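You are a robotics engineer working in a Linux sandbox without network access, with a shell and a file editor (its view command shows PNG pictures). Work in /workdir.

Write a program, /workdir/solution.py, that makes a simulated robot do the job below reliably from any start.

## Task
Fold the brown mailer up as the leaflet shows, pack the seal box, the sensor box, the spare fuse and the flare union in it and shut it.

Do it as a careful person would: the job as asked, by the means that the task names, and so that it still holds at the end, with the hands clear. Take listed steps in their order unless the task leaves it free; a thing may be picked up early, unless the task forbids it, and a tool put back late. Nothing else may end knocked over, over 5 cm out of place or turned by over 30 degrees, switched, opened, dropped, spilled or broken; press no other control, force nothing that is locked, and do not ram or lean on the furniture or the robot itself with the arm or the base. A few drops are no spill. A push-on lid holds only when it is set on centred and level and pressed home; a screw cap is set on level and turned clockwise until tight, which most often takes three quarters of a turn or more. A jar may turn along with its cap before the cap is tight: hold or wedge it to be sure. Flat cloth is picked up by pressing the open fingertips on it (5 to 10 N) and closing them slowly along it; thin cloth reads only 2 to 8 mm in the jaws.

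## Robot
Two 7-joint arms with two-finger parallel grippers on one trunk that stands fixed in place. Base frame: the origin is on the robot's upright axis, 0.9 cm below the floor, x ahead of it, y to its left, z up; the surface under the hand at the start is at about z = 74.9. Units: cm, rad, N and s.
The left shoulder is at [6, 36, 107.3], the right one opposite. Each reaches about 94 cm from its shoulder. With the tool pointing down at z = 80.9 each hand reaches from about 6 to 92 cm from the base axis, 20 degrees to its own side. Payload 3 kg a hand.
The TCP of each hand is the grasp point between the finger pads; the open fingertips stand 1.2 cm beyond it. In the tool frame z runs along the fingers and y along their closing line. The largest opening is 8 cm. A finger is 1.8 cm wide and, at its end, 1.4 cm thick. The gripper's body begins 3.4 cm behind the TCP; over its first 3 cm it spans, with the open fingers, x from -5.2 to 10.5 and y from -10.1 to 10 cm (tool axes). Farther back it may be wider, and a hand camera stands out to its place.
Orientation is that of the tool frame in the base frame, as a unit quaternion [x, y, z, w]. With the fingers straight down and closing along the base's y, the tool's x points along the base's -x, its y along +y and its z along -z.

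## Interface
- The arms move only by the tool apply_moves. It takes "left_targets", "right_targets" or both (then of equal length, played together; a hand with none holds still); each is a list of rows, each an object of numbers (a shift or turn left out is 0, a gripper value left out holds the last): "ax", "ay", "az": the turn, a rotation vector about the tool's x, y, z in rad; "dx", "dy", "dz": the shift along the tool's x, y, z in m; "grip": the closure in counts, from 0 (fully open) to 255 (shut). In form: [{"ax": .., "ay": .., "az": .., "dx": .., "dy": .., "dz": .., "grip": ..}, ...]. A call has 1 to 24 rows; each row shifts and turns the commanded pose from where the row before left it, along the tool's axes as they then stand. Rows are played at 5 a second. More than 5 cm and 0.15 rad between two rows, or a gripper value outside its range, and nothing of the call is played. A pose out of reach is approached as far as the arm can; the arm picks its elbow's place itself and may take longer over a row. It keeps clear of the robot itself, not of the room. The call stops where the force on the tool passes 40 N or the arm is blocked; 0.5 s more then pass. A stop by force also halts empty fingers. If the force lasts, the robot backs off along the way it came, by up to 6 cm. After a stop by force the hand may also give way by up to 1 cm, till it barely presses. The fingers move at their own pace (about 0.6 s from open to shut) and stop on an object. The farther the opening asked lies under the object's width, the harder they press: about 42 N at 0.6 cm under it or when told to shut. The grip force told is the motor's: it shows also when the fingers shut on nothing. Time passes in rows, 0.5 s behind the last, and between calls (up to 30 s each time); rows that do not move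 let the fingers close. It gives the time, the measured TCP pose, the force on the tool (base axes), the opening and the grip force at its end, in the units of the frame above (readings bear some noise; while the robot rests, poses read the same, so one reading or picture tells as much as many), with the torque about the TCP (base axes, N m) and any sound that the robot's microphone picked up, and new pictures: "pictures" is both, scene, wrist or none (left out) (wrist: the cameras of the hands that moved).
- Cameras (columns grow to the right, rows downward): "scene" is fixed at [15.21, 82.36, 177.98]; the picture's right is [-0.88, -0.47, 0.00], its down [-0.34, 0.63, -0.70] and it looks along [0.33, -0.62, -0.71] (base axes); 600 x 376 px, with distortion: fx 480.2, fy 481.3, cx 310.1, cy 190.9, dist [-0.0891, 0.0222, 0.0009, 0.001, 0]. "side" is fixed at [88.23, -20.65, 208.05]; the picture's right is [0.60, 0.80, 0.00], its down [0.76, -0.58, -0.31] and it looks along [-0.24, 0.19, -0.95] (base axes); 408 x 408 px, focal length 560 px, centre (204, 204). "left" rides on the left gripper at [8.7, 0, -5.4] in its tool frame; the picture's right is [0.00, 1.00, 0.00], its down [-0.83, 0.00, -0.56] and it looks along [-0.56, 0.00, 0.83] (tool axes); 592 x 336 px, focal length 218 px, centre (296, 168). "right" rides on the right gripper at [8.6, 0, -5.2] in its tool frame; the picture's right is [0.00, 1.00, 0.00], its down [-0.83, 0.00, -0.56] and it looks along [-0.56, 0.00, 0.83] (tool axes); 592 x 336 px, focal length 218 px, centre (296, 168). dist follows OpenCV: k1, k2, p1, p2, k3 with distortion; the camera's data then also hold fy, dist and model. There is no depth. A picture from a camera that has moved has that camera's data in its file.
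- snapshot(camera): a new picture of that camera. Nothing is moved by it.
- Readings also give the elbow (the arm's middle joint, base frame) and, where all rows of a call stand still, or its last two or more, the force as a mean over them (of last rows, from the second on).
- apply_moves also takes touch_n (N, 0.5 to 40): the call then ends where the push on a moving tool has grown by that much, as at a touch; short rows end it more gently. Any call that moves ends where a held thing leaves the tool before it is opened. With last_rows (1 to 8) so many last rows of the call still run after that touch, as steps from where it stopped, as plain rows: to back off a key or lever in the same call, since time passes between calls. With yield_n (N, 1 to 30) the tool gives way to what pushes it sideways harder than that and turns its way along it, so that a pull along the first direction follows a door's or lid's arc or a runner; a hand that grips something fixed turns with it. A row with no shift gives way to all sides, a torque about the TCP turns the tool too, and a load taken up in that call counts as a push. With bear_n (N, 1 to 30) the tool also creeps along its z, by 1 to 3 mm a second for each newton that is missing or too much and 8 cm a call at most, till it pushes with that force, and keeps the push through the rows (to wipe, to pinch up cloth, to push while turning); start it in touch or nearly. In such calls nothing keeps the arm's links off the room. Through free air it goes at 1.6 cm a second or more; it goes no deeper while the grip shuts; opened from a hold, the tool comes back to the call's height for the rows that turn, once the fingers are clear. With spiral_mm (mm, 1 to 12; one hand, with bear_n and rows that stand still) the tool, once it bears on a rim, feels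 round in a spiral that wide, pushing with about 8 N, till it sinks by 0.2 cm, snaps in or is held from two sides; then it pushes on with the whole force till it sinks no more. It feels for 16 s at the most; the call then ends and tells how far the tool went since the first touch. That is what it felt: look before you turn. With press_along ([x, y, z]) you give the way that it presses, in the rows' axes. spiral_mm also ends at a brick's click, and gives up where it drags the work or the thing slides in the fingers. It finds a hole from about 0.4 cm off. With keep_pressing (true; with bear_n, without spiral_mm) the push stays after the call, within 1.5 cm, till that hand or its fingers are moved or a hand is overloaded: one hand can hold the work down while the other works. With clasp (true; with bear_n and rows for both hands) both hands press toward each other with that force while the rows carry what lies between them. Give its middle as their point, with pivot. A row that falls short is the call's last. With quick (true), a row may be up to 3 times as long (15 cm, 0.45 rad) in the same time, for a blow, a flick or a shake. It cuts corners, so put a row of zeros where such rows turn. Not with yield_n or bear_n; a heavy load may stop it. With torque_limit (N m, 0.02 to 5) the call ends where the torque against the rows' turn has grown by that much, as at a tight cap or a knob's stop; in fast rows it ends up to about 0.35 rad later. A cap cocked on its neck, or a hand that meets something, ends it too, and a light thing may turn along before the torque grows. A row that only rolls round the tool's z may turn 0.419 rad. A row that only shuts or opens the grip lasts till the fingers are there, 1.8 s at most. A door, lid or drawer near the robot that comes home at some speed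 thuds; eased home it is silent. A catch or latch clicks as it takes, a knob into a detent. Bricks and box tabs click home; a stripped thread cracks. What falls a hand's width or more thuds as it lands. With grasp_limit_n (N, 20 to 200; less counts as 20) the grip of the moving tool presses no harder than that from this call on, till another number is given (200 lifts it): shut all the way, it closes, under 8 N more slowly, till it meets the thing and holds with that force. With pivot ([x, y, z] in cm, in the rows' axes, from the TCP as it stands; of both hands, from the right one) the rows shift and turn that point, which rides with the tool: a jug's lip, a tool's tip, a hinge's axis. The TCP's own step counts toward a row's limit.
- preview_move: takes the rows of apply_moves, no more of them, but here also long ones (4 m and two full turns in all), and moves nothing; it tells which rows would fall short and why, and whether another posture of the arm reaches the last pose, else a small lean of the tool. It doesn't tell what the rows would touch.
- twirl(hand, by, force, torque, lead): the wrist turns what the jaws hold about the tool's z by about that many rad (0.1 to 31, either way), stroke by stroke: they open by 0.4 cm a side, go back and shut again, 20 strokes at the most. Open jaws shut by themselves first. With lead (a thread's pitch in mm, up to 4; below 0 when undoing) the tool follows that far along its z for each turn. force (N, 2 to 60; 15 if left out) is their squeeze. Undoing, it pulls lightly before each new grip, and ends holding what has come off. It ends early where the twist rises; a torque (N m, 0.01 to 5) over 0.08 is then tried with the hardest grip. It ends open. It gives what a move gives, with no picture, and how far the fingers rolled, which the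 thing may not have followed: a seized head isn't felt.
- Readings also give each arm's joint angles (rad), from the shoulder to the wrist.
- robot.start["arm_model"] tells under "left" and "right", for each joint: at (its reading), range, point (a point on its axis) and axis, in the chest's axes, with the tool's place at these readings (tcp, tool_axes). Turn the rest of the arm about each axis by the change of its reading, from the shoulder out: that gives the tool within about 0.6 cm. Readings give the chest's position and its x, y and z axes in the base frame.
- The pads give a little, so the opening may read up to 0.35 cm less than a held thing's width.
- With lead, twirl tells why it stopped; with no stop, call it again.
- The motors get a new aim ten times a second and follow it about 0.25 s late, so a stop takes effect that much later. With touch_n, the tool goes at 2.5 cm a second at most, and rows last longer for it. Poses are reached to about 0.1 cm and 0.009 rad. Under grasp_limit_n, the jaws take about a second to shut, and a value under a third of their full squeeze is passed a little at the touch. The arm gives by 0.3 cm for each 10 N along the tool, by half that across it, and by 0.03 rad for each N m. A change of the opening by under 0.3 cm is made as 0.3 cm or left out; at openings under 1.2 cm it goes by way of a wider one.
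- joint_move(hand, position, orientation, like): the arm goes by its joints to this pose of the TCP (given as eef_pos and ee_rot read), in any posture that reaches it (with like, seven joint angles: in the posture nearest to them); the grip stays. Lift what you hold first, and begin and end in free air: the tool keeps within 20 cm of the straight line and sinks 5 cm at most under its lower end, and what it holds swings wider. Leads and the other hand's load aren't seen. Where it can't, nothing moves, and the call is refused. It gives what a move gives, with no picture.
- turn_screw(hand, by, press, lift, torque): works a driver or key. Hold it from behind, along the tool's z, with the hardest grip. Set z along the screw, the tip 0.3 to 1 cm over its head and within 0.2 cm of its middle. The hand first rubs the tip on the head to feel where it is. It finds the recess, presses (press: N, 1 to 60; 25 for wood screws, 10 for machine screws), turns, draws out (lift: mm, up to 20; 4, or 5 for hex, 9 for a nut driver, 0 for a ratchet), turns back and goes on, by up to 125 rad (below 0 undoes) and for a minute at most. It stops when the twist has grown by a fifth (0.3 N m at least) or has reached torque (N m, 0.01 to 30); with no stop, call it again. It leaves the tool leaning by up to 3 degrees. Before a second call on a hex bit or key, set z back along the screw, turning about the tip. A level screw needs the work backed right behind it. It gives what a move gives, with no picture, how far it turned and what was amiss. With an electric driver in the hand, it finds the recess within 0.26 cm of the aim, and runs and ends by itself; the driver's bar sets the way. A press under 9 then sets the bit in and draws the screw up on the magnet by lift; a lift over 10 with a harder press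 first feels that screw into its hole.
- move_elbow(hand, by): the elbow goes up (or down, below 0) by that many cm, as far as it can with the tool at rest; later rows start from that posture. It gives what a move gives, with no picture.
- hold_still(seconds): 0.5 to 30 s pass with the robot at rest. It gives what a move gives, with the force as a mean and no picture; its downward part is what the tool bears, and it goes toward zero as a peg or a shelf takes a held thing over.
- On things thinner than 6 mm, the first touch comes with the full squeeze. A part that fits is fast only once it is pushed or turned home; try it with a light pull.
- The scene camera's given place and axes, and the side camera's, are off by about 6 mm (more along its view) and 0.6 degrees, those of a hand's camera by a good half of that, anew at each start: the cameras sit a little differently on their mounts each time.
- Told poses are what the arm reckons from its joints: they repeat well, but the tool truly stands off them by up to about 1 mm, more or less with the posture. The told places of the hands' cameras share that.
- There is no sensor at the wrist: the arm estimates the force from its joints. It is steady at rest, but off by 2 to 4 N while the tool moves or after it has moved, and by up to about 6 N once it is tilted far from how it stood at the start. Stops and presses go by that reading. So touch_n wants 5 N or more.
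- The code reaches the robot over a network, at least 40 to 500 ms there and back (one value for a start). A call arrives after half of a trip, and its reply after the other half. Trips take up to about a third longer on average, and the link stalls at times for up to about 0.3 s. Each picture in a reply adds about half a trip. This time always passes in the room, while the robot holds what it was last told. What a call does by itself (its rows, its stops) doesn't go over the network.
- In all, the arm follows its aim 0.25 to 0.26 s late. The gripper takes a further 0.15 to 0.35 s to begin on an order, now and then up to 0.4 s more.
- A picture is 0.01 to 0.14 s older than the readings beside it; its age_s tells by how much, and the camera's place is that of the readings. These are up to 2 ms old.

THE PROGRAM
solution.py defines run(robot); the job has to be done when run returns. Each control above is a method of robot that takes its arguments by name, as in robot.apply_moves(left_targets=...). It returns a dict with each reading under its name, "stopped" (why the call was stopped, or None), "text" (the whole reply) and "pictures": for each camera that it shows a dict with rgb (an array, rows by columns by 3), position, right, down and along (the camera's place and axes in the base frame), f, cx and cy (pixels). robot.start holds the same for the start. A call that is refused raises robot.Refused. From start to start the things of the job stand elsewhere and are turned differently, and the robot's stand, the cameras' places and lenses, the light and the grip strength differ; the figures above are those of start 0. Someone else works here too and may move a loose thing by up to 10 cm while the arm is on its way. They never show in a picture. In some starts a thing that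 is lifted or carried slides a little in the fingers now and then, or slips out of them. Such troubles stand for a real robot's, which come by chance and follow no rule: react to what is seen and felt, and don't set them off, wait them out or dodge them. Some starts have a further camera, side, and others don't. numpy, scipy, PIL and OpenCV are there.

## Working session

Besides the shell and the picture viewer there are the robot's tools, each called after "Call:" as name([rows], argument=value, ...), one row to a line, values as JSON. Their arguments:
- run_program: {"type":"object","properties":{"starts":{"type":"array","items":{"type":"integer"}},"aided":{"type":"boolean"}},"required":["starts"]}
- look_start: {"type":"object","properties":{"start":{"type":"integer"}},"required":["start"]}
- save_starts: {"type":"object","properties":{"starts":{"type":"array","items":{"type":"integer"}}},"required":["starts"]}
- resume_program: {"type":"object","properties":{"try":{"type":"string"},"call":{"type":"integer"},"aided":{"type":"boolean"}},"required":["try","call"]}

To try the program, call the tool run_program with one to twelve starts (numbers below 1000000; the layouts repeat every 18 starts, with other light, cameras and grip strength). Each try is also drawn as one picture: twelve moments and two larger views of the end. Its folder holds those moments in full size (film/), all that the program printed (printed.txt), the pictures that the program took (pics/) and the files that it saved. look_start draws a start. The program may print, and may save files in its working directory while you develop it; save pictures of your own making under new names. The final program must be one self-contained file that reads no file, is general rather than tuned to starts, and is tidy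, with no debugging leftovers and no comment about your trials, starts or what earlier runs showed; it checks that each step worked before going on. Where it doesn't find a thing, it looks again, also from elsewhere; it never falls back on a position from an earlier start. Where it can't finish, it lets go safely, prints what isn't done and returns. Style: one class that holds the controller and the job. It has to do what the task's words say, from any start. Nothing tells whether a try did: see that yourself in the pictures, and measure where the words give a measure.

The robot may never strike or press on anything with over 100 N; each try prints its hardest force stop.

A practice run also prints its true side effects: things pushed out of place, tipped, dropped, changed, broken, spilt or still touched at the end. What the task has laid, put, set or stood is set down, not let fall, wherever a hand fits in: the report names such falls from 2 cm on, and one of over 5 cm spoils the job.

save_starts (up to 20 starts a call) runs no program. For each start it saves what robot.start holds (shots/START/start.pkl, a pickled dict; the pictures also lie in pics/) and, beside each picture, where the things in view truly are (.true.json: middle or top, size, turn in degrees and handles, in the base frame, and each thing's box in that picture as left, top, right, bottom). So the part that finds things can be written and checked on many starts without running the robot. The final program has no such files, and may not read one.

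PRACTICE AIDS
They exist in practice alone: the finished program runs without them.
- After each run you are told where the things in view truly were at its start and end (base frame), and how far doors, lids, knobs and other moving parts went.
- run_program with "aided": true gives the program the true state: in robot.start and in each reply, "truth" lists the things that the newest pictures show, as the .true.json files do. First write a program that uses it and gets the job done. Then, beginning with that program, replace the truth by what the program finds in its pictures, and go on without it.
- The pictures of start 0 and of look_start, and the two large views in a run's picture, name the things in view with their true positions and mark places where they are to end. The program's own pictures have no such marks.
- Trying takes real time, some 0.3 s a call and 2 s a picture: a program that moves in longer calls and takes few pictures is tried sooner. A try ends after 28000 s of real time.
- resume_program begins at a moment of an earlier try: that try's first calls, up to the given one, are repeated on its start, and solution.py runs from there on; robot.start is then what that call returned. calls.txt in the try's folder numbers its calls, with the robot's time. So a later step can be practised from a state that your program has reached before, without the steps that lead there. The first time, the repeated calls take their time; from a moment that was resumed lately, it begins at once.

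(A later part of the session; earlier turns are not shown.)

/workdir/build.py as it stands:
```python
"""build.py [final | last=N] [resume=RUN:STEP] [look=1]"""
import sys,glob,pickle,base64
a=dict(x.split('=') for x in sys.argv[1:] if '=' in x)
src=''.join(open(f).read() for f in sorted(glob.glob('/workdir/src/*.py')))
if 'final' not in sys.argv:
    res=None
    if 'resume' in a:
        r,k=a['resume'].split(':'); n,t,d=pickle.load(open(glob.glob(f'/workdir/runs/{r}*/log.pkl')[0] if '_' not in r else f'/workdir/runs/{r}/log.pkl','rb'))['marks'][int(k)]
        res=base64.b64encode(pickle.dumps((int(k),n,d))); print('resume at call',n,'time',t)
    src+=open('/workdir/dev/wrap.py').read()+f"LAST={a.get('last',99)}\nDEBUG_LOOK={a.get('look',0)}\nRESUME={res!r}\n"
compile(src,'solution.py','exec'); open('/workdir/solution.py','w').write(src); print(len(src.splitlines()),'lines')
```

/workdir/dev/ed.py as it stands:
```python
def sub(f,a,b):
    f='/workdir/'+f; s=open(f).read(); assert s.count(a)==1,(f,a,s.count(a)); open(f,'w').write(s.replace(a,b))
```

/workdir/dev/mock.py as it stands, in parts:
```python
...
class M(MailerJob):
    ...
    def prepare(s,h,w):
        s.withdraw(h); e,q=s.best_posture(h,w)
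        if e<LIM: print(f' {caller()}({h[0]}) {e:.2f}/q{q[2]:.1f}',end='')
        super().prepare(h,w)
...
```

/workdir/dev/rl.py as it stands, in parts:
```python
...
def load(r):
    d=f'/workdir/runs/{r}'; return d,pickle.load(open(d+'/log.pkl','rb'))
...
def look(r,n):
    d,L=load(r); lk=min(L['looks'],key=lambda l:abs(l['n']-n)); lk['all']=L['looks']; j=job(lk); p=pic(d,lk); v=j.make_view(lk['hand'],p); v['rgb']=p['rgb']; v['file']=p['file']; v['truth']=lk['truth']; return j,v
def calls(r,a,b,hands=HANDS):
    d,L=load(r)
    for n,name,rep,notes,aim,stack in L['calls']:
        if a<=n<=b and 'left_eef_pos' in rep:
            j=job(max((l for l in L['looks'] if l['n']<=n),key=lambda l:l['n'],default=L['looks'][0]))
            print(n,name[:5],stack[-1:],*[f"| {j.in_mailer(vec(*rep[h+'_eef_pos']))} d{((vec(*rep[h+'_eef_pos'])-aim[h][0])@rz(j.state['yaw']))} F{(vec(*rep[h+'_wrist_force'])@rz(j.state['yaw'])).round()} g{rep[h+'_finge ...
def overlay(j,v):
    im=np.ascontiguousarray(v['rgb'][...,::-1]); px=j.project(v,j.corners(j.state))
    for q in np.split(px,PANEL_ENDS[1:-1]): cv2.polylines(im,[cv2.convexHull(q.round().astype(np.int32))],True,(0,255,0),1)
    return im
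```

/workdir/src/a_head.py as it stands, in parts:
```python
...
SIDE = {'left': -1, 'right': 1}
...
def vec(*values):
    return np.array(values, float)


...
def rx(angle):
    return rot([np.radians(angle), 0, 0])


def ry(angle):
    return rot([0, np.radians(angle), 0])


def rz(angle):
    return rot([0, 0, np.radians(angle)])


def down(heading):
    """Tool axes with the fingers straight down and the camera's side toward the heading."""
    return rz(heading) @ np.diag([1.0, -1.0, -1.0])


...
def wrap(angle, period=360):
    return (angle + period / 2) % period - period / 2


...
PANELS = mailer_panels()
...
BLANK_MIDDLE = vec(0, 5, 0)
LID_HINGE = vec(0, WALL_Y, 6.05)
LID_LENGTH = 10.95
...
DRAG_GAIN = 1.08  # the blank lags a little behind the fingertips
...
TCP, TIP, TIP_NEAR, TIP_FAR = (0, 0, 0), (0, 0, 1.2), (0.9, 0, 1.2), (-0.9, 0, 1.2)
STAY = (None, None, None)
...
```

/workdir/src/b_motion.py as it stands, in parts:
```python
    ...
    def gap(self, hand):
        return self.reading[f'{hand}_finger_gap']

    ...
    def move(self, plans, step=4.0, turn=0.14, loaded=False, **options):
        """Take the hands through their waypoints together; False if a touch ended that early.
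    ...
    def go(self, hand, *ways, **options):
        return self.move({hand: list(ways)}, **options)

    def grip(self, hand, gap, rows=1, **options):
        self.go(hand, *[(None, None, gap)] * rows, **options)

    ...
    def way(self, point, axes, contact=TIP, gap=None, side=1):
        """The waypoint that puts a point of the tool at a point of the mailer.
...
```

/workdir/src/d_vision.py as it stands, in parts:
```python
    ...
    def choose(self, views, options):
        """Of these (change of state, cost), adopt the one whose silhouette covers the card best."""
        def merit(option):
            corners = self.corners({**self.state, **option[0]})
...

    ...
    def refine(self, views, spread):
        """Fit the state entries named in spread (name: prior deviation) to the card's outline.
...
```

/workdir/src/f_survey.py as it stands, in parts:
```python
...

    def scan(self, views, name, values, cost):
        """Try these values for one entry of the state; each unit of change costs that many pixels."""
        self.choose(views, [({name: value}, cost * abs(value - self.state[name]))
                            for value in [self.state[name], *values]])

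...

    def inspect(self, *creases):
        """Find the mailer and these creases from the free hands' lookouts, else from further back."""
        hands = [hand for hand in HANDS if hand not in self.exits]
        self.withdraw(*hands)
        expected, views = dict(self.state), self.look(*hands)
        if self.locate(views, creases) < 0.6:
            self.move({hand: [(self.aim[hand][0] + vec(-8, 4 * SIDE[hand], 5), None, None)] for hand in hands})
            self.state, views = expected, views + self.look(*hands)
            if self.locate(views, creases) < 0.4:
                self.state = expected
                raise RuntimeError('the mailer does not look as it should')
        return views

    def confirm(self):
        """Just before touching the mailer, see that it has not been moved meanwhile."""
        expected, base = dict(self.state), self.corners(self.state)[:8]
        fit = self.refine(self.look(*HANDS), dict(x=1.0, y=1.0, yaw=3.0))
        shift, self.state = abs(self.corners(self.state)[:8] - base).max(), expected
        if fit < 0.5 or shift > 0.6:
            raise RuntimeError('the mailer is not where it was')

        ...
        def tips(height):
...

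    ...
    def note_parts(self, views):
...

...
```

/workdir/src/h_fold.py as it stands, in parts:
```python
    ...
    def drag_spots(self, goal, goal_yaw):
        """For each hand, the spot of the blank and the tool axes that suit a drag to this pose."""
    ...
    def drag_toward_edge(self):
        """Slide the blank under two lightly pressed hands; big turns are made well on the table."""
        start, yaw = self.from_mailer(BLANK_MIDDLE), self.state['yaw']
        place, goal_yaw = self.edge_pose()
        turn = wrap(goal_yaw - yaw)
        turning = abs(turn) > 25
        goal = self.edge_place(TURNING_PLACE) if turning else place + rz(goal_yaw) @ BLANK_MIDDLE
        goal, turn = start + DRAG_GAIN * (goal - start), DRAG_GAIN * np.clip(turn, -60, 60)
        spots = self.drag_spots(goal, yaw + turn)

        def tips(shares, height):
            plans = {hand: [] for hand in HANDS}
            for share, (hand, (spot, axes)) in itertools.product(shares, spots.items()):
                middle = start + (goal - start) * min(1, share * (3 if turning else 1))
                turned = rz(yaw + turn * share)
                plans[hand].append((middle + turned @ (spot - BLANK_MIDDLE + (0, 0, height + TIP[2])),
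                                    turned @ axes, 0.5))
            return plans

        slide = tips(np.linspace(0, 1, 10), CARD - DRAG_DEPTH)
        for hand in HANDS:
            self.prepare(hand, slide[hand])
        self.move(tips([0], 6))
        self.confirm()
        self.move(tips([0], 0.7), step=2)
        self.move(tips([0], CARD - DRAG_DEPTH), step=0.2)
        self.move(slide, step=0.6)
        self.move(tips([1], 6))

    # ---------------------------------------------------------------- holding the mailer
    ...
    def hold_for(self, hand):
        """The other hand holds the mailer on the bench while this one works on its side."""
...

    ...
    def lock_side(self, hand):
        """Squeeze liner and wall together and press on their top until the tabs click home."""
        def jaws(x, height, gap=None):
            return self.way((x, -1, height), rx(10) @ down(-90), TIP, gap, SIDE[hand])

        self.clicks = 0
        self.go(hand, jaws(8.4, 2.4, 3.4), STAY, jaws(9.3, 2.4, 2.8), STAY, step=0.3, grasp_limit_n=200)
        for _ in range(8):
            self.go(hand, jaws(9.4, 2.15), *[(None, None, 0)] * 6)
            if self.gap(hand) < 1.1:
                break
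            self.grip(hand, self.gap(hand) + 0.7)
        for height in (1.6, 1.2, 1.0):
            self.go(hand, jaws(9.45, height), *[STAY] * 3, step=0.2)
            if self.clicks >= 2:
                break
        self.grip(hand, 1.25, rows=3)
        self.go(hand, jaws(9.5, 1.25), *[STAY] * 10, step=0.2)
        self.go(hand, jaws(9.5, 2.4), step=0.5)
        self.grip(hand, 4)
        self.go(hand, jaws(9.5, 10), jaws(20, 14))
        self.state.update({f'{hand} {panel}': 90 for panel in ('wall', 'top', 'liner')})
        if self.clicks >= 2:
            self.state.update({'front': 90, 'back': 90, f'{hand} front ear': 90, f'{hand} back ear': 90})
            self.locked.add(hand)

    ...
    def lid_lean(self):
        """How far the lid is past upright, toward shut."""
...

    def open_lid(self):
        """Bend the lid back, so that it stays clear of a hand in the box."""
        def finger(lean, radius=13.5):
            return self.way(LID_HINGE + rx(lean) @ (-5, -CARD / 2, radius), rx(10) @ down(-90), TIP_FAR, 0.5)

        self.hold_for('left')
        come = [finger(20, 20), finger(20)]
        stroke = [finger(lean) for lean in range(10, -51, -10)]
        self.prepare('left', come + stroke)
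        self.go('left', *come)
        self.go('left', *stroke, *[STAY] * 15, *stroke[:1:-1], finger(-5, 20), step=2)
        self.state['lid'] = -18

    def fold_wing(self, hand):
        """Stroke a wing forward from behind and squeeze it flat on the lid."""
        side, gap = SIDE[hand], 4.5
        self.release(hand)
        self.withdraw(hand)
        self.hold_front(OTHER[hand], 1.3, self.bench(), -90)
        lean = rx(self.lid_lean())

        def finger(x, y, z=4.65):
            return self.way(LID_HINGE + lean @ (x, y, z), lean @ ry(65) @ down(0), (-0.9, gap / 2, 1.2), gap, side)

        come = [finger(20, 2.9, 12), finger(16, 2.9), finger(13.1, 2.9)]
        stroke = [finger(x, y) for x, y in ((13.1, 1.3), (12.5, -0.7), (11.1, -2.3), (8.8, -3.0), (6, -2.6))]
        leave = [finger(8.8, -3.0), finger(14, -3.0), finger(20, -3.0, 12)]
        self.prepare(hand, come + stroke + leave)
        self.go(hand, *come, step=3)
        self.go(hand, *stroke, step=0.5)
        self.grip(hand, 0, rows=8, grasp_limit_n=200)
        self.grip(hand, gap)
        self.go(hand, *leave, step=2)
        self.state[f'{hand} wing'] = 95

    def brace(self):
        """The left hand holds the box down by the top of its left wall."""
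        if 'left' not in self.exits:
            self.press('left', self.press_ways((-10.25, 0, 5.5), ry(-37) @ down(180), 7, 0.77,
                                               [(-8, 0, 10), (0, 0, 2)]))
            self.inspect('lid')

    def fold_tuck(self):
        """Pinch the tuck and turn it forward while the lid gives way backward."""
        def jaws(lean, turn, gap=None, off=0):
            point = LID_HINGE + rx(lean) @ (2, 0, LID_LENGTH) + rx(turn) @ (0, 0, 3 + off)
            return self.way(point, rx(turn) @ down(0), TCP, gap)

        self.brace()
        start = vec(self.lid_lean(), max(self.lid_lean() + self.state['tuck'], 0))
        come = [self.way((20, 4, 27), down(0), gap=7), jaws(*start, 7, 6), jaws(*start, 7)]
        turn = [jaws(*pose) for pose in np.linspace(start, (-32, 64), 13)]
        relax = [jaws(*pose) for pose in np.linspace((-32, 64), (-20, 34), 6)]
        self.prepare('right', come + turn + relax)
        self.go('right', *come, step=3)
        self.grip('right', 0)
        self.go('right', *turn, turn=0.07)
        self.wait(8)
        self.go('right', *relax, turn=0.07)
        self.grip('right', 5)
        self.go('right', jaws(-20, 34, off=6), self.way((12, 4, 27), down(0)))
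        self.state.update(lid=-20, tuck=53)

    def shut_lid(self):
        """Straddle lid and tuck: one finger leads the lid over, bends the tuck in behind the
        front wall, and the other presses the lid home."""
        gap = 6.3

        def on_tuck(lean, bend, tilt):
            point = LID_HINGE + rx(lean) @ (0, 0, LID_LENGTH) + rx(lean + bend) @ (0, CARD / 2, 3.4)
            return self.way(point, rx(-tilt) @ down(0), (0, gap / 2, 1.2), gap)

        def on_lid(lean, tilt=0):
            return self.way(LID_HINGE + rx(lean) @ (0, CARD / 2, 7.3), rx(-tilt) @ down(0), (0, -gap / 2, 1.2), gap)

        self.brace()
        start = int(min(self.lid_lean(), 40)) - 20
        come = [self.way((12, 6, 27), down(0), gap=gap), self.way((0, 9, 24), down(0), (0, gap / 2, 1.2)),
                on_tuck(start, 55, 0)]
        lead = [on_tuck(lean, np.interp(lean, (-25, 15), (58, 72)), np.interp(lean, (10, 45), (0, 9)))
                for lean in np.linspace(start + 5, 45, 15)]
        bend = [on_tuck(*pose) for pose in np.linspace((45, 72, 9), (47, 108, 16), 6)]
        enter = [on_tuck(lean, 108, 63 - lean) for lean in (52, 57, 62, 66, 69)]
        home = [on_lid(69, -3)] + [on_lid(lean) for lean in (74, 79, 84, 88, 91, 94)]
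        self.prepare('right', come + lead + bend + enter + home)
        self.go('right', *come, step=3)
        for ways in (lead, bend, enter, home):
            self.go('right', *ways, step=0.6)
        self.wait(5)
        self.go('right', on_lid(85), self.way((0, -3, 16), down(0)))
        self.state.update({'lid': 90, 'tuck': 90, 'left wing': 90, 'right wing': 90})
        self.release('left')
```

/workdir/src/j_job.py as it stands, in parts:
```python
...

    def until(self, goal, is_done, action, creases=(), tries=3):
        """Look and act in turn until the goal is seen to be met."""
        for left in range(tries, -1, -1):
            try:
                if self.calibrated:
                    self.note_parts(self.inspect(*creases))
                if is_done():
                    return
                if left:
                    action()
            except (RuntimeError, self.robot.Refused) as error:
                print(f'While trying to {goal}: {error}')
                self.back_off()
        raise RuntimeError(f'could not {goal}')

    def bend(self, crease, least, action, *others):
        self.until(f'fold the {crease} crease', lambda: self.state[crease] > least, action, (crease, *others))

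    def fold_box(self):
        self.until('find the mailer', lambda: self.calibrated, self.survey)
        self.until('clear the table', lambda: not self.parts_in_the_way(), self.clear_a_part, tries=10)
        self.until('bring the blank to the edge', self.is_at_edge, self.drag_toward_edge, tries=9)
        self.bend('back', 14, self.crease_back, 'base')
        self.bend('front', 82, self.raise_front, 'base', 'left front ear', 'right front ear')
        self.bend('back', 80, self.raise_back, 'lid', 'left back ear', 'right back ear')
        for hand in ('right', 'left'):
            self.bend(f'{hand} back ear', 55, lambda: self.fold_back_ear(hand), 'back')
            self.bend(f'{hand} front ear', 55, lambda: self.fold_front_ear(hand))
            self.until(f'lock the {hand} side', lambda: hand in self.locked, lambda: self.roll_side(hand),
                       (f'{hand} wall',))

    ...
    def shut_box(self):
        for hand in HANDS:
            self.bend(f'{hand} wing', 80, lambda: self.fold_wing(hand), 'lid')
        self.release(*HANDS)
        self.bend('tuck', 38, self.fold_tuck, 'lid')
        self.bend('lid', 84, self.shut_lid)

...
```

```bash
cd /workdir/dev && python - <<'E'
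from rl import *
calls('037_start5',403,412); calls('037_start0',430,435)
ims=[]
for r,n in (('037_start5',401),('037_start5',415),('037_start5',416),('037_start0',429)):
    j,v=look(r,n); ims.append(v['rgb'][:300,110:480,::-1])
cv2.imwrite('../v/a.png',np.hstack(ims))
E
grep -n "def shut" -A32 lid.py
```

```text
403 joint ['shut_lid'] | [-11.12   0.11   6.69] d[-0.06  0.17  0.46] F[-2. -0. 13.] g6.97 | [24.27 -1.35 30.98] d[-0.01  0.02  0.01] F[-0.  1.  2.] g4.98
404 apply ['shut_lid'] | [-11.11   0.11   6.71] d[-0.05  0.17  0.48] F[-3.  0. 12.] g6.97 | [ 0.03 14.3  19.32] d[ 0.01 -0.02 -0.05] F[ 1. -0.  2.] g6.28
405 apply ['shut_lid'] | [-11.12   0.11   6.71] d[-0.06  0.17  0.48] F[-3.  1. 12.] g6.97 | [ 0.02  4.24 19.13] d[ 0.01 -0.01  0.06] F[-2. -1.  4.] g6.28
406 apply ['shut_lid'] | [-11.12   0.11   6.71] d[-0.06  0.17  0.48] F[-3.  1. 11.] g6.97 | [-0.02 -1.93 13.11] d[-0.02 -0.09  0.03] F[ 0. -0.  2.] g6.3
407 apply ['shut_lid'] | [-11.12   0.11   6.71] d[-0.06  0.17  0.48] F[-3.  1. 11.] g6.95 | [-0.03 -0.68 11.24] d[-0.03 -0.15  0.46] F[ 1. -8. 11.] g6.38
408 apply ['shut_lid'] | [-11.14   0.11   6.7 ] d[-0.08  0.17  0.47] F[-3.  2. 11.] g6.97 | [-0.11 -1.95  9.3 ] d[-0.11 -0.11  1.2 ] F[ 7. -7. 29.] g6.68
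409 apply ['shut_lid'] | [-11.1    0.05   6.62] d[-0.04  0.11  0.39] F[-1.  0.  8.] g6.97 | [-0.02 -4.76  7.61] d[-0.02 -0.02  0.73] F[ 6. -4. 22.] g6.24
410 hold_ ['shut_lid'] | [-11.11   0.05   6.61] d[-0.05  0.11  0.38] F[-1.  0.  8.] g6.97 | [-0.02 -4.76  7.57] d[-0.02 -0.02  0.69] F[ 5. -4. 20.] g6.24
411 apply ['shut_lid'] | [-11.11   0.06   6.6 ] d[-0.05  0.12  0.37] F[-2. -0.  8.] g6.99 | [ 0.   -2.98 17.27] d[ 0.   -0.01  0.07] F[-0. -2.  1.] g6.3
412 apply ['shut_lid'] | [-11.02  -0.07   7.51] d[ 0.04 -0.01  0.02] F[-0. -0.  0.] g6.99 | [ 0.   -2.98 17.24] d[ 0.   -0.01  0.04] F[-0. -2.  2.] g6.3
430 joint ['shut_lid'] | [-10.95   0.06   6.72] d[-0.    0.17  0.49] F[ 1. -3. 10.] g6.99 | [24.63 -0.59 30.96] d[ 0.02  0.05 -0.02] F[ 1. -1.  1.] g5.05
431 apply ['shut_lid'] | [-10.96   0.06   6.72] d[-0.01  0.17  0.49] F[ 1. -3. 10.] g6.99 | [-0.03 14.68 19.12] d[-0.05 -0.04 -0.05] F[2. 1. 1.] g6.36
432 apply ['shut_lid'] | [-10.96   0.06   6.72] d[-0.01  0.17  0.49] F[-0. -4. 11.] g6.99 | [ 0.    4.44 19.17] d[-0.01  0.01 -0.  ] F[2. 2. 1.] g6.34
433 apply ['shut_lid'] | [-10.97   0.06   6.72] d[-0.02  0.17  0.49] F[-0. -4. 11.] g6.99 | [-0.04 -1.89 13.06] d[-0.04 -0.02 -0.01] F[1. 0. 3.] g6.36
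434 apply ['shut_lid'] | [-10.98   0.05   6.72] d[-0.03  0.16  0.49] F[ 0. -3. 10.] g6.95 | [-0.14 -0.72 11.23] d[-0.14 -0.17  0.44] F[ 1. -7. 13.] g6.39
435 apply ['shut_lid'] | [-10.95   0.09   6.76] d[0.01 0.2  0.53] F[ 3. -1. -2.] g6.99 | [-0.05 -1.9   8.73] d[-0.05 -0.02  0.62] F[ 1. -2.  2.] g6.36 stopped in row 8 (left hand): the force on the tool passed i
11:def shut_path(S,X=0):
12-    g=6.3
13-    def f(ph,t,tilt,a=3.4):
14-        c,s=cs(ph); c2,s2=cs(ph+t)
15-        return S((X,5.67-10.95*s-a*s2+.15*c2,6.05+10.95*c+a*c2+.15*s2),rx(-tilt)@ori(0),(0,g/2,1.2),g)
16-    def k(ph,r,tilt):
17-        c,s=cs(ph); return S((X,5.67-r*s+.15*c,6.05+r*c+.15*s),rx(-tilt)@ori(0),(0,-g/2,1.2),g)
18-    return dict(come=[S((12,6,27),ori(0),gap=g),S((X,8,24),ori(0),(0,g/2,1.2),g),f(-30,55,0)],lean=[f(ph,np.interp(ph,[-25,15],[58,72]),np.interp(ph,[10,45],[0,9])) for ph in range(-25,46,5)],
19-        fold=[f(45+2*u,72+36*u,9+7*u) for u in np.linspace(0,1,6)],enter=[f(ph,108,63-ph) for ph in (52,57,62,66,69)],slide=[k(69,7.3,-3)],down=[k(ph,7.3,0) for ph in (74,79,84,88,91,94)],leave=[k(85,7.3,0),S((X,-3,16),ori(0))])
20-def allw(P): return sum(P.values(),[])
21-def hold_mid(b,sg,x=-1.3):
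22-    w,h,S=side_tools(b,sg); R=ry(-15)@ori(180)
23-    return dict(come=[S((-20,-9,14),R,(0,0,0),3),S((x,-9,11),R,(0,0,0),3),S((x,-5.8,9),R,(0,0,0),3),S((x,-5.67,4.9),R,(0,0,0),3)])
24-
25-def wing(b,sg):
26-    w,h,S=side_tools(b,sg); go=lambda ws,**k:b.go(**{w:ws},**k); P=wing_path(S)
27-    enter(b,w,allw(P)); go(P['come'],step=3)
28-    for x in P['stroke']:
29-        go(x,step=.6); b.ang('wing',(w,'side'))
30-    go([(None,None,0)]*5); F(b,'sq'); b.ang('sq',(w,'side'))
31-    go([(None,None,4.5)]); go(P['leave'],step=2); fr(b,'wing rel',(w,'side'))
32-def let_go(b,sg,x):
33-    w,h,S=side_tools(b,sg); b.go(**{h:(None,None,3)}); b.go(**{h:hold_mid(b,sg,x)['come'][::-1]},step=2.5)
34-def take(b,sg,x):
35-    w,h,S=side_tools(b,sg); P=hold_mid(b,sg,x); enter(b,h,allw(P)); b.go(**{h:P['come']},step=2.5); b.go(**{h:(None,None,0)}); F(b,'pinch')
36-def brace(b):
37-    w,h,S=side_tools(b,1); P=brace_path(S); enter(b,h,allw(P)); b.go(left=P['come'],step=2.5); b.go(left=P['press'],step=.25); F(b,'brace'); fr(b,'braced',('side','left'))
38-def tuck(b):
39-    w,h,S=side_tools(b,1); go=lambda ws,**k:b.go(**{w:ws},**k); P=tuck_path(S)
40-    enter(b,w,allw(P)); go(P['come'],step=3); go((None,None,0)); F(b,'pinch')
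41-    go(P['turn'][:7],turn=.07); F(b,'half'); b.ang('half',(w,'scene'))
42-    go(P['turn'][7:],turn=.07); F(b,'full'); b.ang('full',(w,'scene')); b.r.hold_still(seconds=8)
43-    go(P['back'],turn=.07); go((None,None,5)); go(P['leave']); fr(b,'tuck rel',(w,'scene','side'))
44:def shut(b):
45-    w,h,S=side_tools(b,1); go=lambda ws,**k:b.go(**{w:ws},**k); P=shut_path(S)
46-    enter(b,w,allw(P)); go(P['come'],step=3)
47-    for n,ws in [('lean1',P['lean'][:9]),('lean2',P['lean'][9:12]),('lean3',P['lean'][12:])]+[(n,P[n]) for n in ('fold','enter','slide','down')]:
48-        go(ws,step=.6); F(b,n); b.ang(n,(w,'scene'))
49-    b.r.hold_still(seconds=5); go(P['leave']); b.ang('shut',(w,'scene','side'))
50-    b.go(left=brace_path(S)['leave']); b.r.hold_still(seconds=10); b.ang('shut',(w,'scene','side'))
```

View /workdir/v/a.png

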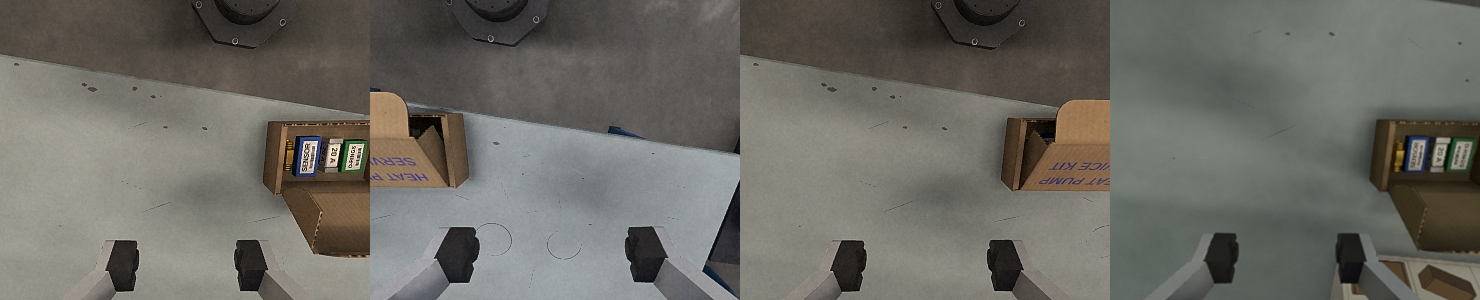

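```bash
cd /workdir && tail -22 runs/034*/printed.txt | cut -c1-200; cd dev; python - <<'E'
from rl import *
d,L=load('037_start5')
for lk in L['looks']:
    if lk['n']>=401: print(lk['n'],{k[13:]:(v.get('now'),v['centre'],v['size']) for k,v in lk['truth'].items() if k[13:] in('lid','tuck flap')})
    if lk['n']>416: break
E
```

```text
half t 523.5 | l d[-0.12  0.12  0.45] F[-1.5 -3.2 13.9] g6.97 | r d[ 0.03 -0.05  0.14] F[-1.8 -3.4  2.4] g0.29 []
half [54.4, 1.9, 74.9] -89.0 0 bw=86 fw=90 lbe=90 lfe=90 liw=91 llw=96 low=90 lwt=89 l=-7 rlw=96 tf=42
full t 527.4 | l d[-0.12  0.13  0.44] F[-1.4 -3.3 14.1] g6.97 | r d[-0.01  0.03  0.31] F[-1.2 -1.8  6.8] g0.29 []
full [54.4, 1.9, 74.9] -89.0 0 bw=85 fw=90 lbe=90 liw=91 llw=96 low=90 lwt=89 l=-21 rlw=96 rwt=87 tf=91
tuck rel [54.4, 1.9, 74.9] -89.0 0 bw=89 fw=90 lbe=90 lfe=90 liw=91 llw=96 low=90 lwt=89 l=-10 rlw=96 tf=53
enter right [-1.34  0.92  1.68  2.16 -0.96  1.3   0.77] mg 0.42(j2) sv 0.34 miss 0.003 low 17
lean1 t 558.4 | l d[-0.14  0.17  0.39] F[-0.9  -0.08 12.9 ] g6.97 | r d[0.06 0.12 0.07] F[0.32 0.99 1.  ] g6.28 []
lean1 [54.4, 1.9, 74.9] -89.0 0 bw=91 fw=90 liw=91 llw=96 low=90 lwt=89 l=18 rlw=96 rwt=87 tf=63
lean2 t 561.0 | l d[-0.14  0.17  0.39] F[-1.   -0.08 13.2 ] g6.97 | r d[-0.06  0.12  0.11] F[-1.09  0.52  1.1 ] g6.28 []
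lean2 [54.4, 1.9, 74.9] -89.0 0 bw=91 fw=90 liw=91 llw=96 low=90 lwt=89 l=30 rlw=96 rwt=87 tf=68
lean3 t 563.6 | l d[-0.14  0.17  0.39] F[-1.   -0.08 13.  ] g6.97 | r d[-0.03  0.09  0.1 ] F[-0.59  0.31  2.8 ] g6.3 []
lean3 [54.4, 1.9, 74.9] -89.0 0 bw=91 fw=90 liw=91 llw=96 low=90 lwt=89 l=44 rlw=96 rwt=87 tf=72
fold t 566.2 | l d[-0.14  0.17  0.39] F[-0.28  1.01 11.7 ] g6.97 | r d[-0.11  0.11  0.47] F[ 0.22 -4.6   9.9 ] g6.38 []
fold [54.4, 1.9, 74.9] -89.0 0 bw=90 fw=90 liw=91 llw=96 low=90 lwt=89 l=49 rlw=96 rwt=87 tf=105
enter t 569.2 | l d[-0.14  0.17  0.38] F[-0.38  0.91 11.8 ] g6.97 | r d[-0.1   0.09  0.31] F[-0.77 -3.79  5.3 ] g6.4 []
enter [54.5, 1.8, 74.9] -89.0 0 bw=89 fw=90 liw=91 llw=96 low=90 lwt=89 l=72 rlw=96 rwt=87 tf=106
slide t 571.6 | l d[-0.11  0.14  0.37] F[-0.42 -0.99 12.5 ] g6.99 | r d[0.04 0.16 0.04] F[-1.17  1.82 -0.8 ] g6.28 []
slide [54.3, 1.8, 74.9] -89.0 0 bw=91 fw=89 liw=91 llw=96 low=90 lwt=89 l=69 rlw=96 rwt=87 tf=103
down t 574.6 | l d[-0.12  0.14  0.37] F[-0.42 -0.99 12.5 ] g6.99 | r d[-0.09  0.16  0.2 ] F[0.1 0.1 4.3] g6.3 []
down [54.3, 1.8, 74.9] -89.0 0 bw=91 fw=89 liw=91 llw=96 low=90 lwt=89 l=91 riw=93 rlw=96 rwt=87 tf=88
shut [54.3, 1.8, 74.9] -89.0 0 bw=91 fw=89 liw=91 llw=96 low=90 lwt=89 l=91 riw=93 rlw=96 rwt=87 tf=88
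shut [54.3, 1.8, 74.9] -89.0 0 bw=91 fw=89 liw=91 llw=96 low=90 lwt=89 l=91 riw=93 rlw=96 rwt=87 tf=88Traceback (most recent call last):
  File "<stdin>", line 4, in <module>
KeyError: 'size'
```

```bash
cd /workdir && grep -E "^(10[0-9]|12[0-9]|14[0-9]) " runs/037_start5/log.txt | cut -c1-160; cd dev; python - <<'E'
from rl import *
ims=[]
for r,n in (('037_start5',122),('037_start5',123)):
    j,v=look(r,n); ims.append(overlay(j,v))
cv2.imwrite('../v/a.png',np.hstack(ims))
E
```

```text
100 t144 fit 0.93 (54.0,1.1,-129.1) err -0.69 0.54 -2.95 -0.1 tilt 31 B=31 bw=32
100 t144 == step 5 fold the front crease
102 t144 fit 0.93 (54.0,1.1,-129.2) err -0.68 0.53 -2.95 -0.2 tilt 31 B=31 bw=31
106 t150   confirm 0.67 0.02
121 t192 fit 0.87 (54.0,1.1,-129.2) err -0.66 0.42 -2.65 -0.2 tilt 28 B=27 fw=112/94 bw=28 lfe=-45/-36 rfe=32/-38
121 t192 == step 6 fold the back crease
123 t192 fit 0.88 (54.1,1.1,-129.1) err -0.65 0.42 -2.65 -0.1 tilt 28 B=27 fw=111/94 bw=28 lfe=-45/-36 rfe=32/-38
127 t201   confirm 0.63 0.16
140 t246   raise_back Fmax 22 25
143 t251 fit 0.70 (54.1,1.0,-130.2) err -0.22 -0.07 0.05 -0.2 tilt 0 fw=111/93 bw=94 l=3/2 lfe=-44/-36 lbe=-28 rfe=32 rbe=-29/-28
143 t251 == step 7 fold the right back ear crease
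145 t251 fit 0.81 (54.1,1.1,-130.2) err -0.24 -0.03 0.05 -0.2 tilt 0 fw=95/93 bw=94 l=3/2 lfe=-42/-36 lbe=-28 rfe=32 rbe=-29/-28
149 t258   confirm 0.64 0.38
```

View /workdir/v/a.png

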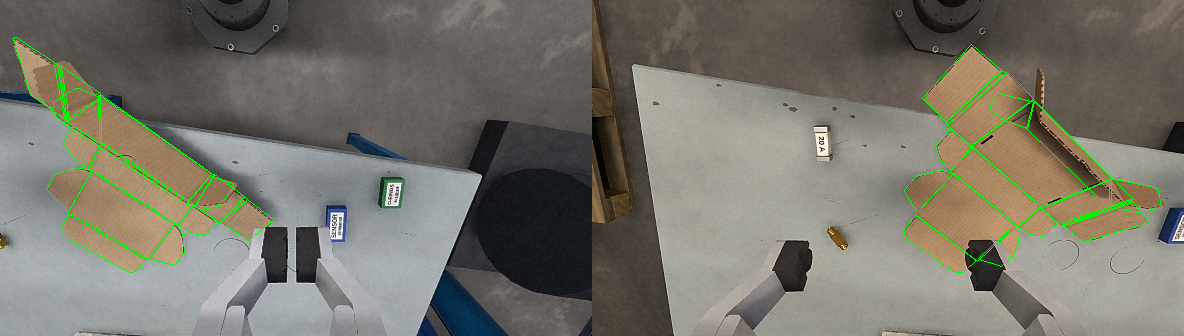

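```bash
cd /workdir/dev; grep -h "lock_side" ../runs/037_start[05]/log.txt; python - <<'E'
from rl import *
for r in ('037_start0','037_start5'):
    d,L=load(r); ns=[c[0] for c in L['calls'] if c[5][-1:]==['lock_side']]; a=ns[0]; b=[n for n in ns if n<a+25][-1]; calls(r,a-1,b-2,['right'])
E
```

```text
223 t442   lock_side right Fmax 5 36 heard: click, click
273 t566   lock_side left Fmax 37 8 heard: click, click
197 t387   lock_side right Fmax 8 29 heard: click, click
246 t515   lock_side left Fmax 29 8 heard: click, click
213 apply ['roll_side'] | [ 7.76 -1.18  3.67] d[-0.02  0.03  0.09] F[-1.  0.  3.] g4.51
214 apply ['lock_side'] | [ 9.21 -1.18  3.64] d[-0.08  0.03  0.06] F[-3.  0. -0.] g2.81
215 apply ['lock_side'] | [ 9.49 -1.1   3.71] d[0.1  0.11 0.38] F[2. 1. 6.] g0.94
216 apply ['lock_side'] | [ 9.48 -1.1   3.69] d[0.04 0.11 0.91] F[ 5. -4. 24.] g0.94
217 apply ['lock_side'] | [ 9.47 -1.09  3.66] d[0.03 0.12 1.28] F[ 6. -7. 32.] g0.94
218 apply ['lock_side'] | [ 9.48 -1.11  3.65] d[0.04 0.1  1.47] F[ 6. -7. 35.] g0.94
219 apply ['lock_side'] | [ 9.46 -1.06  3.64] d[0.02 0.15 1.46] F[0. 0. 1.] g1.22
220 apply ['lock_side'] | [ 9.36 -1.12  3.02] d[-0.13  0.09  0.59] F[ 0. -1. 16.] g1.22 heard: click, click
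221 apply ['lock_side'] | [ 9.54 -1.15  3.63] d[0.05 0.06 0.05] F[ 0. -0. -1.] g1.22
186 apply ['roll_side'] | [ 7.73 -1.13  3.64] d[-0.02  0.05  0.06] F[-2.  1.  4.] g4.66
187 apply ['lock_side'] | [ 9.12 -1.12  3.66] d[-0.13  0.06  0.08] F[-3. -2. -0.] g2.67
188 apply ['lock_side'] | [ 9.18 -1.09  3.67] d[-0.17  0.09  0.34] F[-4. -1.  5.] g1.85
189 apply ['lock_side'] | [ 9.36 -1.05  3.77] d[0.01 0.14 0.44] F[-1.  0. -1.] g2.52
190 apply ['lock_side'] | [ 9.39 -1.06  3.76] d[0.04 0.13 0.43] F[-1. -0. -1.] g0.92
191 apply ['lock_side'] | [ 9.37 -1.06  3.7 ] d[-0.03  0.13  0.92] F[ 3. -7. 22.] g0.94
192 apply ['lock_side'] | [ 9.35 -1.06  3.65] d[-0.05  0.13  1.27] F[ 3. -6. 28.] g0.94 heard: click, click
193 apply ['lock_side'] | [ 9.36 -1.05  3.59] d[-0.04  0.14  1.21] F[-0. -1. -0.] g1.24
194 apply ['lock_side'] | [ 9.37 -1.05  3.07] d[-0.08  0.14  0.64] F[-1. -1. 14.] g1.24
195 apply ['lock_side'] | [ 9.5  -1.08  3.61] d[0.05 0.1  0.03] F[ 0. -0.  1.] g1.26
```

```bash
cd /workdir/dev && python - <<'E'
from ed import sub
f='src/f_survey.py'
s=open('/workdir/'+f).read()
a=s.index("    def scan("); b=s.index("    def inspect(")
s=s[:a]+'''    def search_pose(self, views):
        """Try a coarse and then a fine grid of poses around the mailer's last known one."""
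        for shift, turn, count in ((3, 15, 4), (1.2, 5, 2)):
            steps, state = range(-count, count + 1), self.state
            self.choose(views, [
                (dict(x=state['x'] + i * shift, y=state['y'] + j * shift, yaw=state['yaw'] + k * turn), 0)
                for i, j, k in itertools.product(steps, repeat=3)])

    def locate(self, views, creases=()):
        """Update the mailer's pose and these creases; gives the share of its outline that fits."""
        spread = {name: 2.0 for name in PANELS if abs(self.state[name]) > 4 and not self.is_locked(name)}
        spread.update(dict.fromkeys(creases, 8.0), x=2.0, y=2.0, yaw=5.0)
        expected, results = self.state, []
        for moved in (False, True):
            self.state = dict(expected)
            if moved:
                self.search_pose(views)
            for name in creases:
                self.choose(views, [({name: angle}, 3 * abs(angle - expected[name])) for angle in
                                    [self.state[name], *range(0 if name == 'base' else -50, 131, 6)]])
                self.refine(views, spread)
            results.append((self.refine(views, spread), self.state))
            if results[-1][0] > 0.75:
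                break
        fit, self.state = max(results, key=lambda result: result[0])
        return fit

    def is_locked(self, name):
        side, _, panel = name.partition(' ')
        return side in self.locked and panel != 'wing' or name in ('front', 'back') and bool(self.locked)

'''+s[b:]
open('/workdir/'+f,'w').write(s)
sub(f,"if fit < 0.5 or shift > 0.6:","if fit < 0.3 or shift > 0.8:")
f='src/h_fold.py'
sub(f,"""        goal, turn = start + DRAG_GAIN * (goal - start), DRAG_GAIN * np.clip(turn, -60, 60)
        spots = self.drag_spots(goal, yaw + turn)
""","""        turn = np.clip(turn, -60, 60)
        spots = self.drag_spots(goal, yaw + turn)
""")
sub(f,"""                middle = start + (goal - start) * min(1, share * (3 if turning else 1))
                turned = rz(yaw + turn * share)
""","""                middle = start + DRAG_GAIN * (goal - start) * min(1, share * (3 if turning else 1))
                turned = rz(yaw + DRAG_GAIN * turn * share)
""")
sub(f,"""        self.move(tips([1], 6))
""","""        self.state.update(zip('xy', goal - rz(yaw + turn) @ BLANK_MIDDLE), yaw=yaw + turn)
        self.move(tips([1], 6))
""")
s=open('/workdir/'+f).read()
a=s.index("        for _ in range(8):\n            self.go(hand, jaws(9.4"); b=s.index("        self.grip(hand, 4)\n")
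s=s[:a]+'''        for height in (1.6, 1.35, 1.2):
            for _ in range(7):
                self.go(hand, jaws(9.4, 2.15), *[(None, None, 0)] * 6)
                if self.gap(hand) < 1.1:
                    break
                self.grip(hand, self.gap(hand) + 0.7)
            self.go(hand, jaws(9.45, height), *[STAY] * 3, step=0.2)
            self.grip(hand, 1.25, rows=3)
            self.go(hand, jaws(9.5, 1.2), *[STAY] * 10, step=0.2)
            self.go(hand, jaws(9.5, 2.4), step=0.5)
            if self.clicks >= 2:
                break
'''+s[b:]
a=s.index("    def open_lid("); b=s.index("    def fold_wing(")
s=s[:a]+'''    def push_lid_back(self, hand, lean):
        """Swing the lid back to this lean with the side of the fingers on the tuck's edge."""
        edge = vec(3 * SIDE[hand], 0, LID_LENGTH) + rx(self.state['tuck']) @ (0, 0, 5.2)

        def finger(angle, away=TCP):
            return self.way(LID_HINGE + rx(angle) @ edge + away, rx(10) @ down(-90), (-0.9, 0, -1), 0.5)

        start = self.lid_lean()
        come = [finger(start, (0, -3, 6)), finger(start, (0, -3, 0))]
        stroke = [finger(angle) for angle in np.linspace(start, lean, 9)]
        self.prepare(hand, come + stroke)
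        self.go(hand, *come)
        self.go(hand, *stroke, *[STAY] * 15, *stroke[:3:-1], finger((start + lean) / 2, (0, -3, 6)), step=2)
        self.state['lid'] = (start + lean) / 2

    def open_lid(self):
        """Bend the lid back, so that it stays clear of a hand in the box."""
        self.hold_for('left')
        self.push_lid_back('left', -40)

'''+s[b:]
open('/workdir/'+f,'w').write(s)
sub(f,"ry(-37) @ down(180), 7, 0.77,","ry(-37) @ down(180), 7, 1.0,")
sub(f,"""        self.brace()
        start = int(min(self.lid_lean(), 40)) - 20
""","""        self.brace()
        if self.lid_lean() > 25:
            self.push_lid_back('right', -20)
            self.inspect('lid', 'tuck')
        start = self.lid_lean() - 20
""")
sub(f,"(47, 108, 16), 6)]","(47, 116, 16), 6)]")
sub(f,"""        enter = [on_tuck(lean, 108, 63 - lean) for lean in (52, 57, 62, 66, 69)]
""","""        enter = [on_tuck(lean, min(116, 178 - lean), 63 - lean) for lean in (52, 57, 62, 66, 69)]
""")
f='src/j_job.py'
sub(f,"""    def until(self, goal, is_done, action, creases=(), tries=3):
        \"\"\"Look and act in turn until the goal is seen to be met.\"\"\"
        for left in range(tries, -1, -1):
            try:
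                if self.calibrated:
                    self.note_parts(self.inspect(*creases))
                if is_done():
                    return
                if left:
                    action()
""","""    def until(self, goal, is_done, action, creases=(), least=0, most=3):
        \"\"\"Look and act in turn, so many times at least and at most, until the goal is seen met.\"\"\"
        for tries in range(most + 1):
            try:
                if self.calibrated:
                    self.note_parts(self.inspect(*creases))
                if tries >= least and is_done():
                    return
                if tries < most:
                    action()
""")
sub(f,"""    def bend(self, crease, least, action, *others):
        self.until(f'fold the {crease} crease', lambda: self.state[crease] > least, action, (crease, *others))
""","""    def bend(self, crease, angle, action, *others):
        creases = [name for name in PANELS if name in (crease, *others) and not self.is_locked(name)]
        self.until(f'fold the {crease} crease', lambda: self.state[crease] > angle, action, creases, least=1)
""")
s=open('/workdir/'+f).read().replace('tries=10','most=10').replace('tries=9','most=9').replace('tries=6','most=6'); open('/workdir/'+f,'w').write(s)
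sub(f,", 'base', 'left front ear', 'right front ear')",", 'base')")
sub(f,", 'lid', 'left back ear', 'right back ear')",", 'base', 'lid')")
sub(f,"self.bend('lid', 84, self.shut_lid)","self.bend('lid', 84, self.shut_lid, 'tuck')")
E
cat > relocate.py <<'E'
"""re-run locate offline on every inspect of a run, from the logged expected state: relocate.py RUN n crease,crease"""
from rl import *
r=sys.argv[1]
for a in sys.argv[2:]:
    ns,cr=a.split(':'); ns=list(map(int,ns.split(','))); j,_=look(r,ns[0]); V=[look(r,n)[1] for n in ns]
    import time; t=time.time(); f=j.locate(V,[c for c in cr.split(',') if c]); m=V[0]['truth'].get('brown mailer') or V[-1]['truth']['brown mailer']
    print(ns,round(f,2),vec(j.state['x']-m['centre'][0],j.state['y']-m['centre'][1],wrap(j.state['yaw']-m['yaw'])),{n:round(j.state[n]) for n in PANELS if abs(j.state[n])>2 and not j.is_locked(n)},round(time.time()-t,1))
E
python relocate.py 037_start5 120,121:base,front 99,100:base,back 415,416:lid,tuck; python relocate.py 037_start16 64,65:; grep -m2 "fit 0.[0-4]" ../runs/037_start2/log.txt
```

```text
[120, 121] 0.92 [-0.63  0.42 -0.2 ] {'base': 27, 'front': 93, 'back': 28, 'left front ear': -34, 'right front ear': -37} 0.2
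[99, 100] 0.93 [-0.69  0.54 -0.14] {'base': 31, 'back': 32} 0.2
[415, 416] 0.96 [-0.22  0.02  0.44] {'lid': 55, 'tuck': 43, 'left wing': 89, 'right wing': 89} 0.2
[64, 65] 0.95 [-0.06 -0.    0.26] {} 0.6
81 t132 fit 0.06 (57.6,1.0,121.3) err 1.31 -0.75 0.09 -54.7 tilt 0
84 t134 fit 0.07 (57.5,1.0,121.3) err 1.23 -0.77 0.09 -54.7 tilt 0
```

```bash
cd /workdir/dev && sed -i 's/^        yaw=s.state\[.yaw.\]; turn=wrap(s.edge_pose.*$/        return super().drag_toward_edge()/' mock.py && python mock.py 0.3 0 5 2>&1 | sed 's/ \[[a-z]* [-0-9,]* . [0-9]* p8\]//g' | cut -c1-220; cd ..; python build.py look=1
```

```text
0:The mailer is folded, packed and shut.
   miss set() {'reach_under': 18.7, 'raise_front': 12.1, 'fold_back_ear': 18.6, 'roll_side': 17.2, 'lock_side': 17.2, 'push_lid_back': 16.8, 'shut_lid': 17.7} sim 800 cpu 9
5:The mailer is folded, packed and shut.
   miss set() {'reach_under': 18.7, 'raise_front': 12.1, 'fold_back_ear': 18.6, 'roll_side': 17.2, 'lock_side': 17.2, 'push_lid_back': 16.8, 'shut_lid': 17.7} sim 754 cpu 8
1488 lines
```

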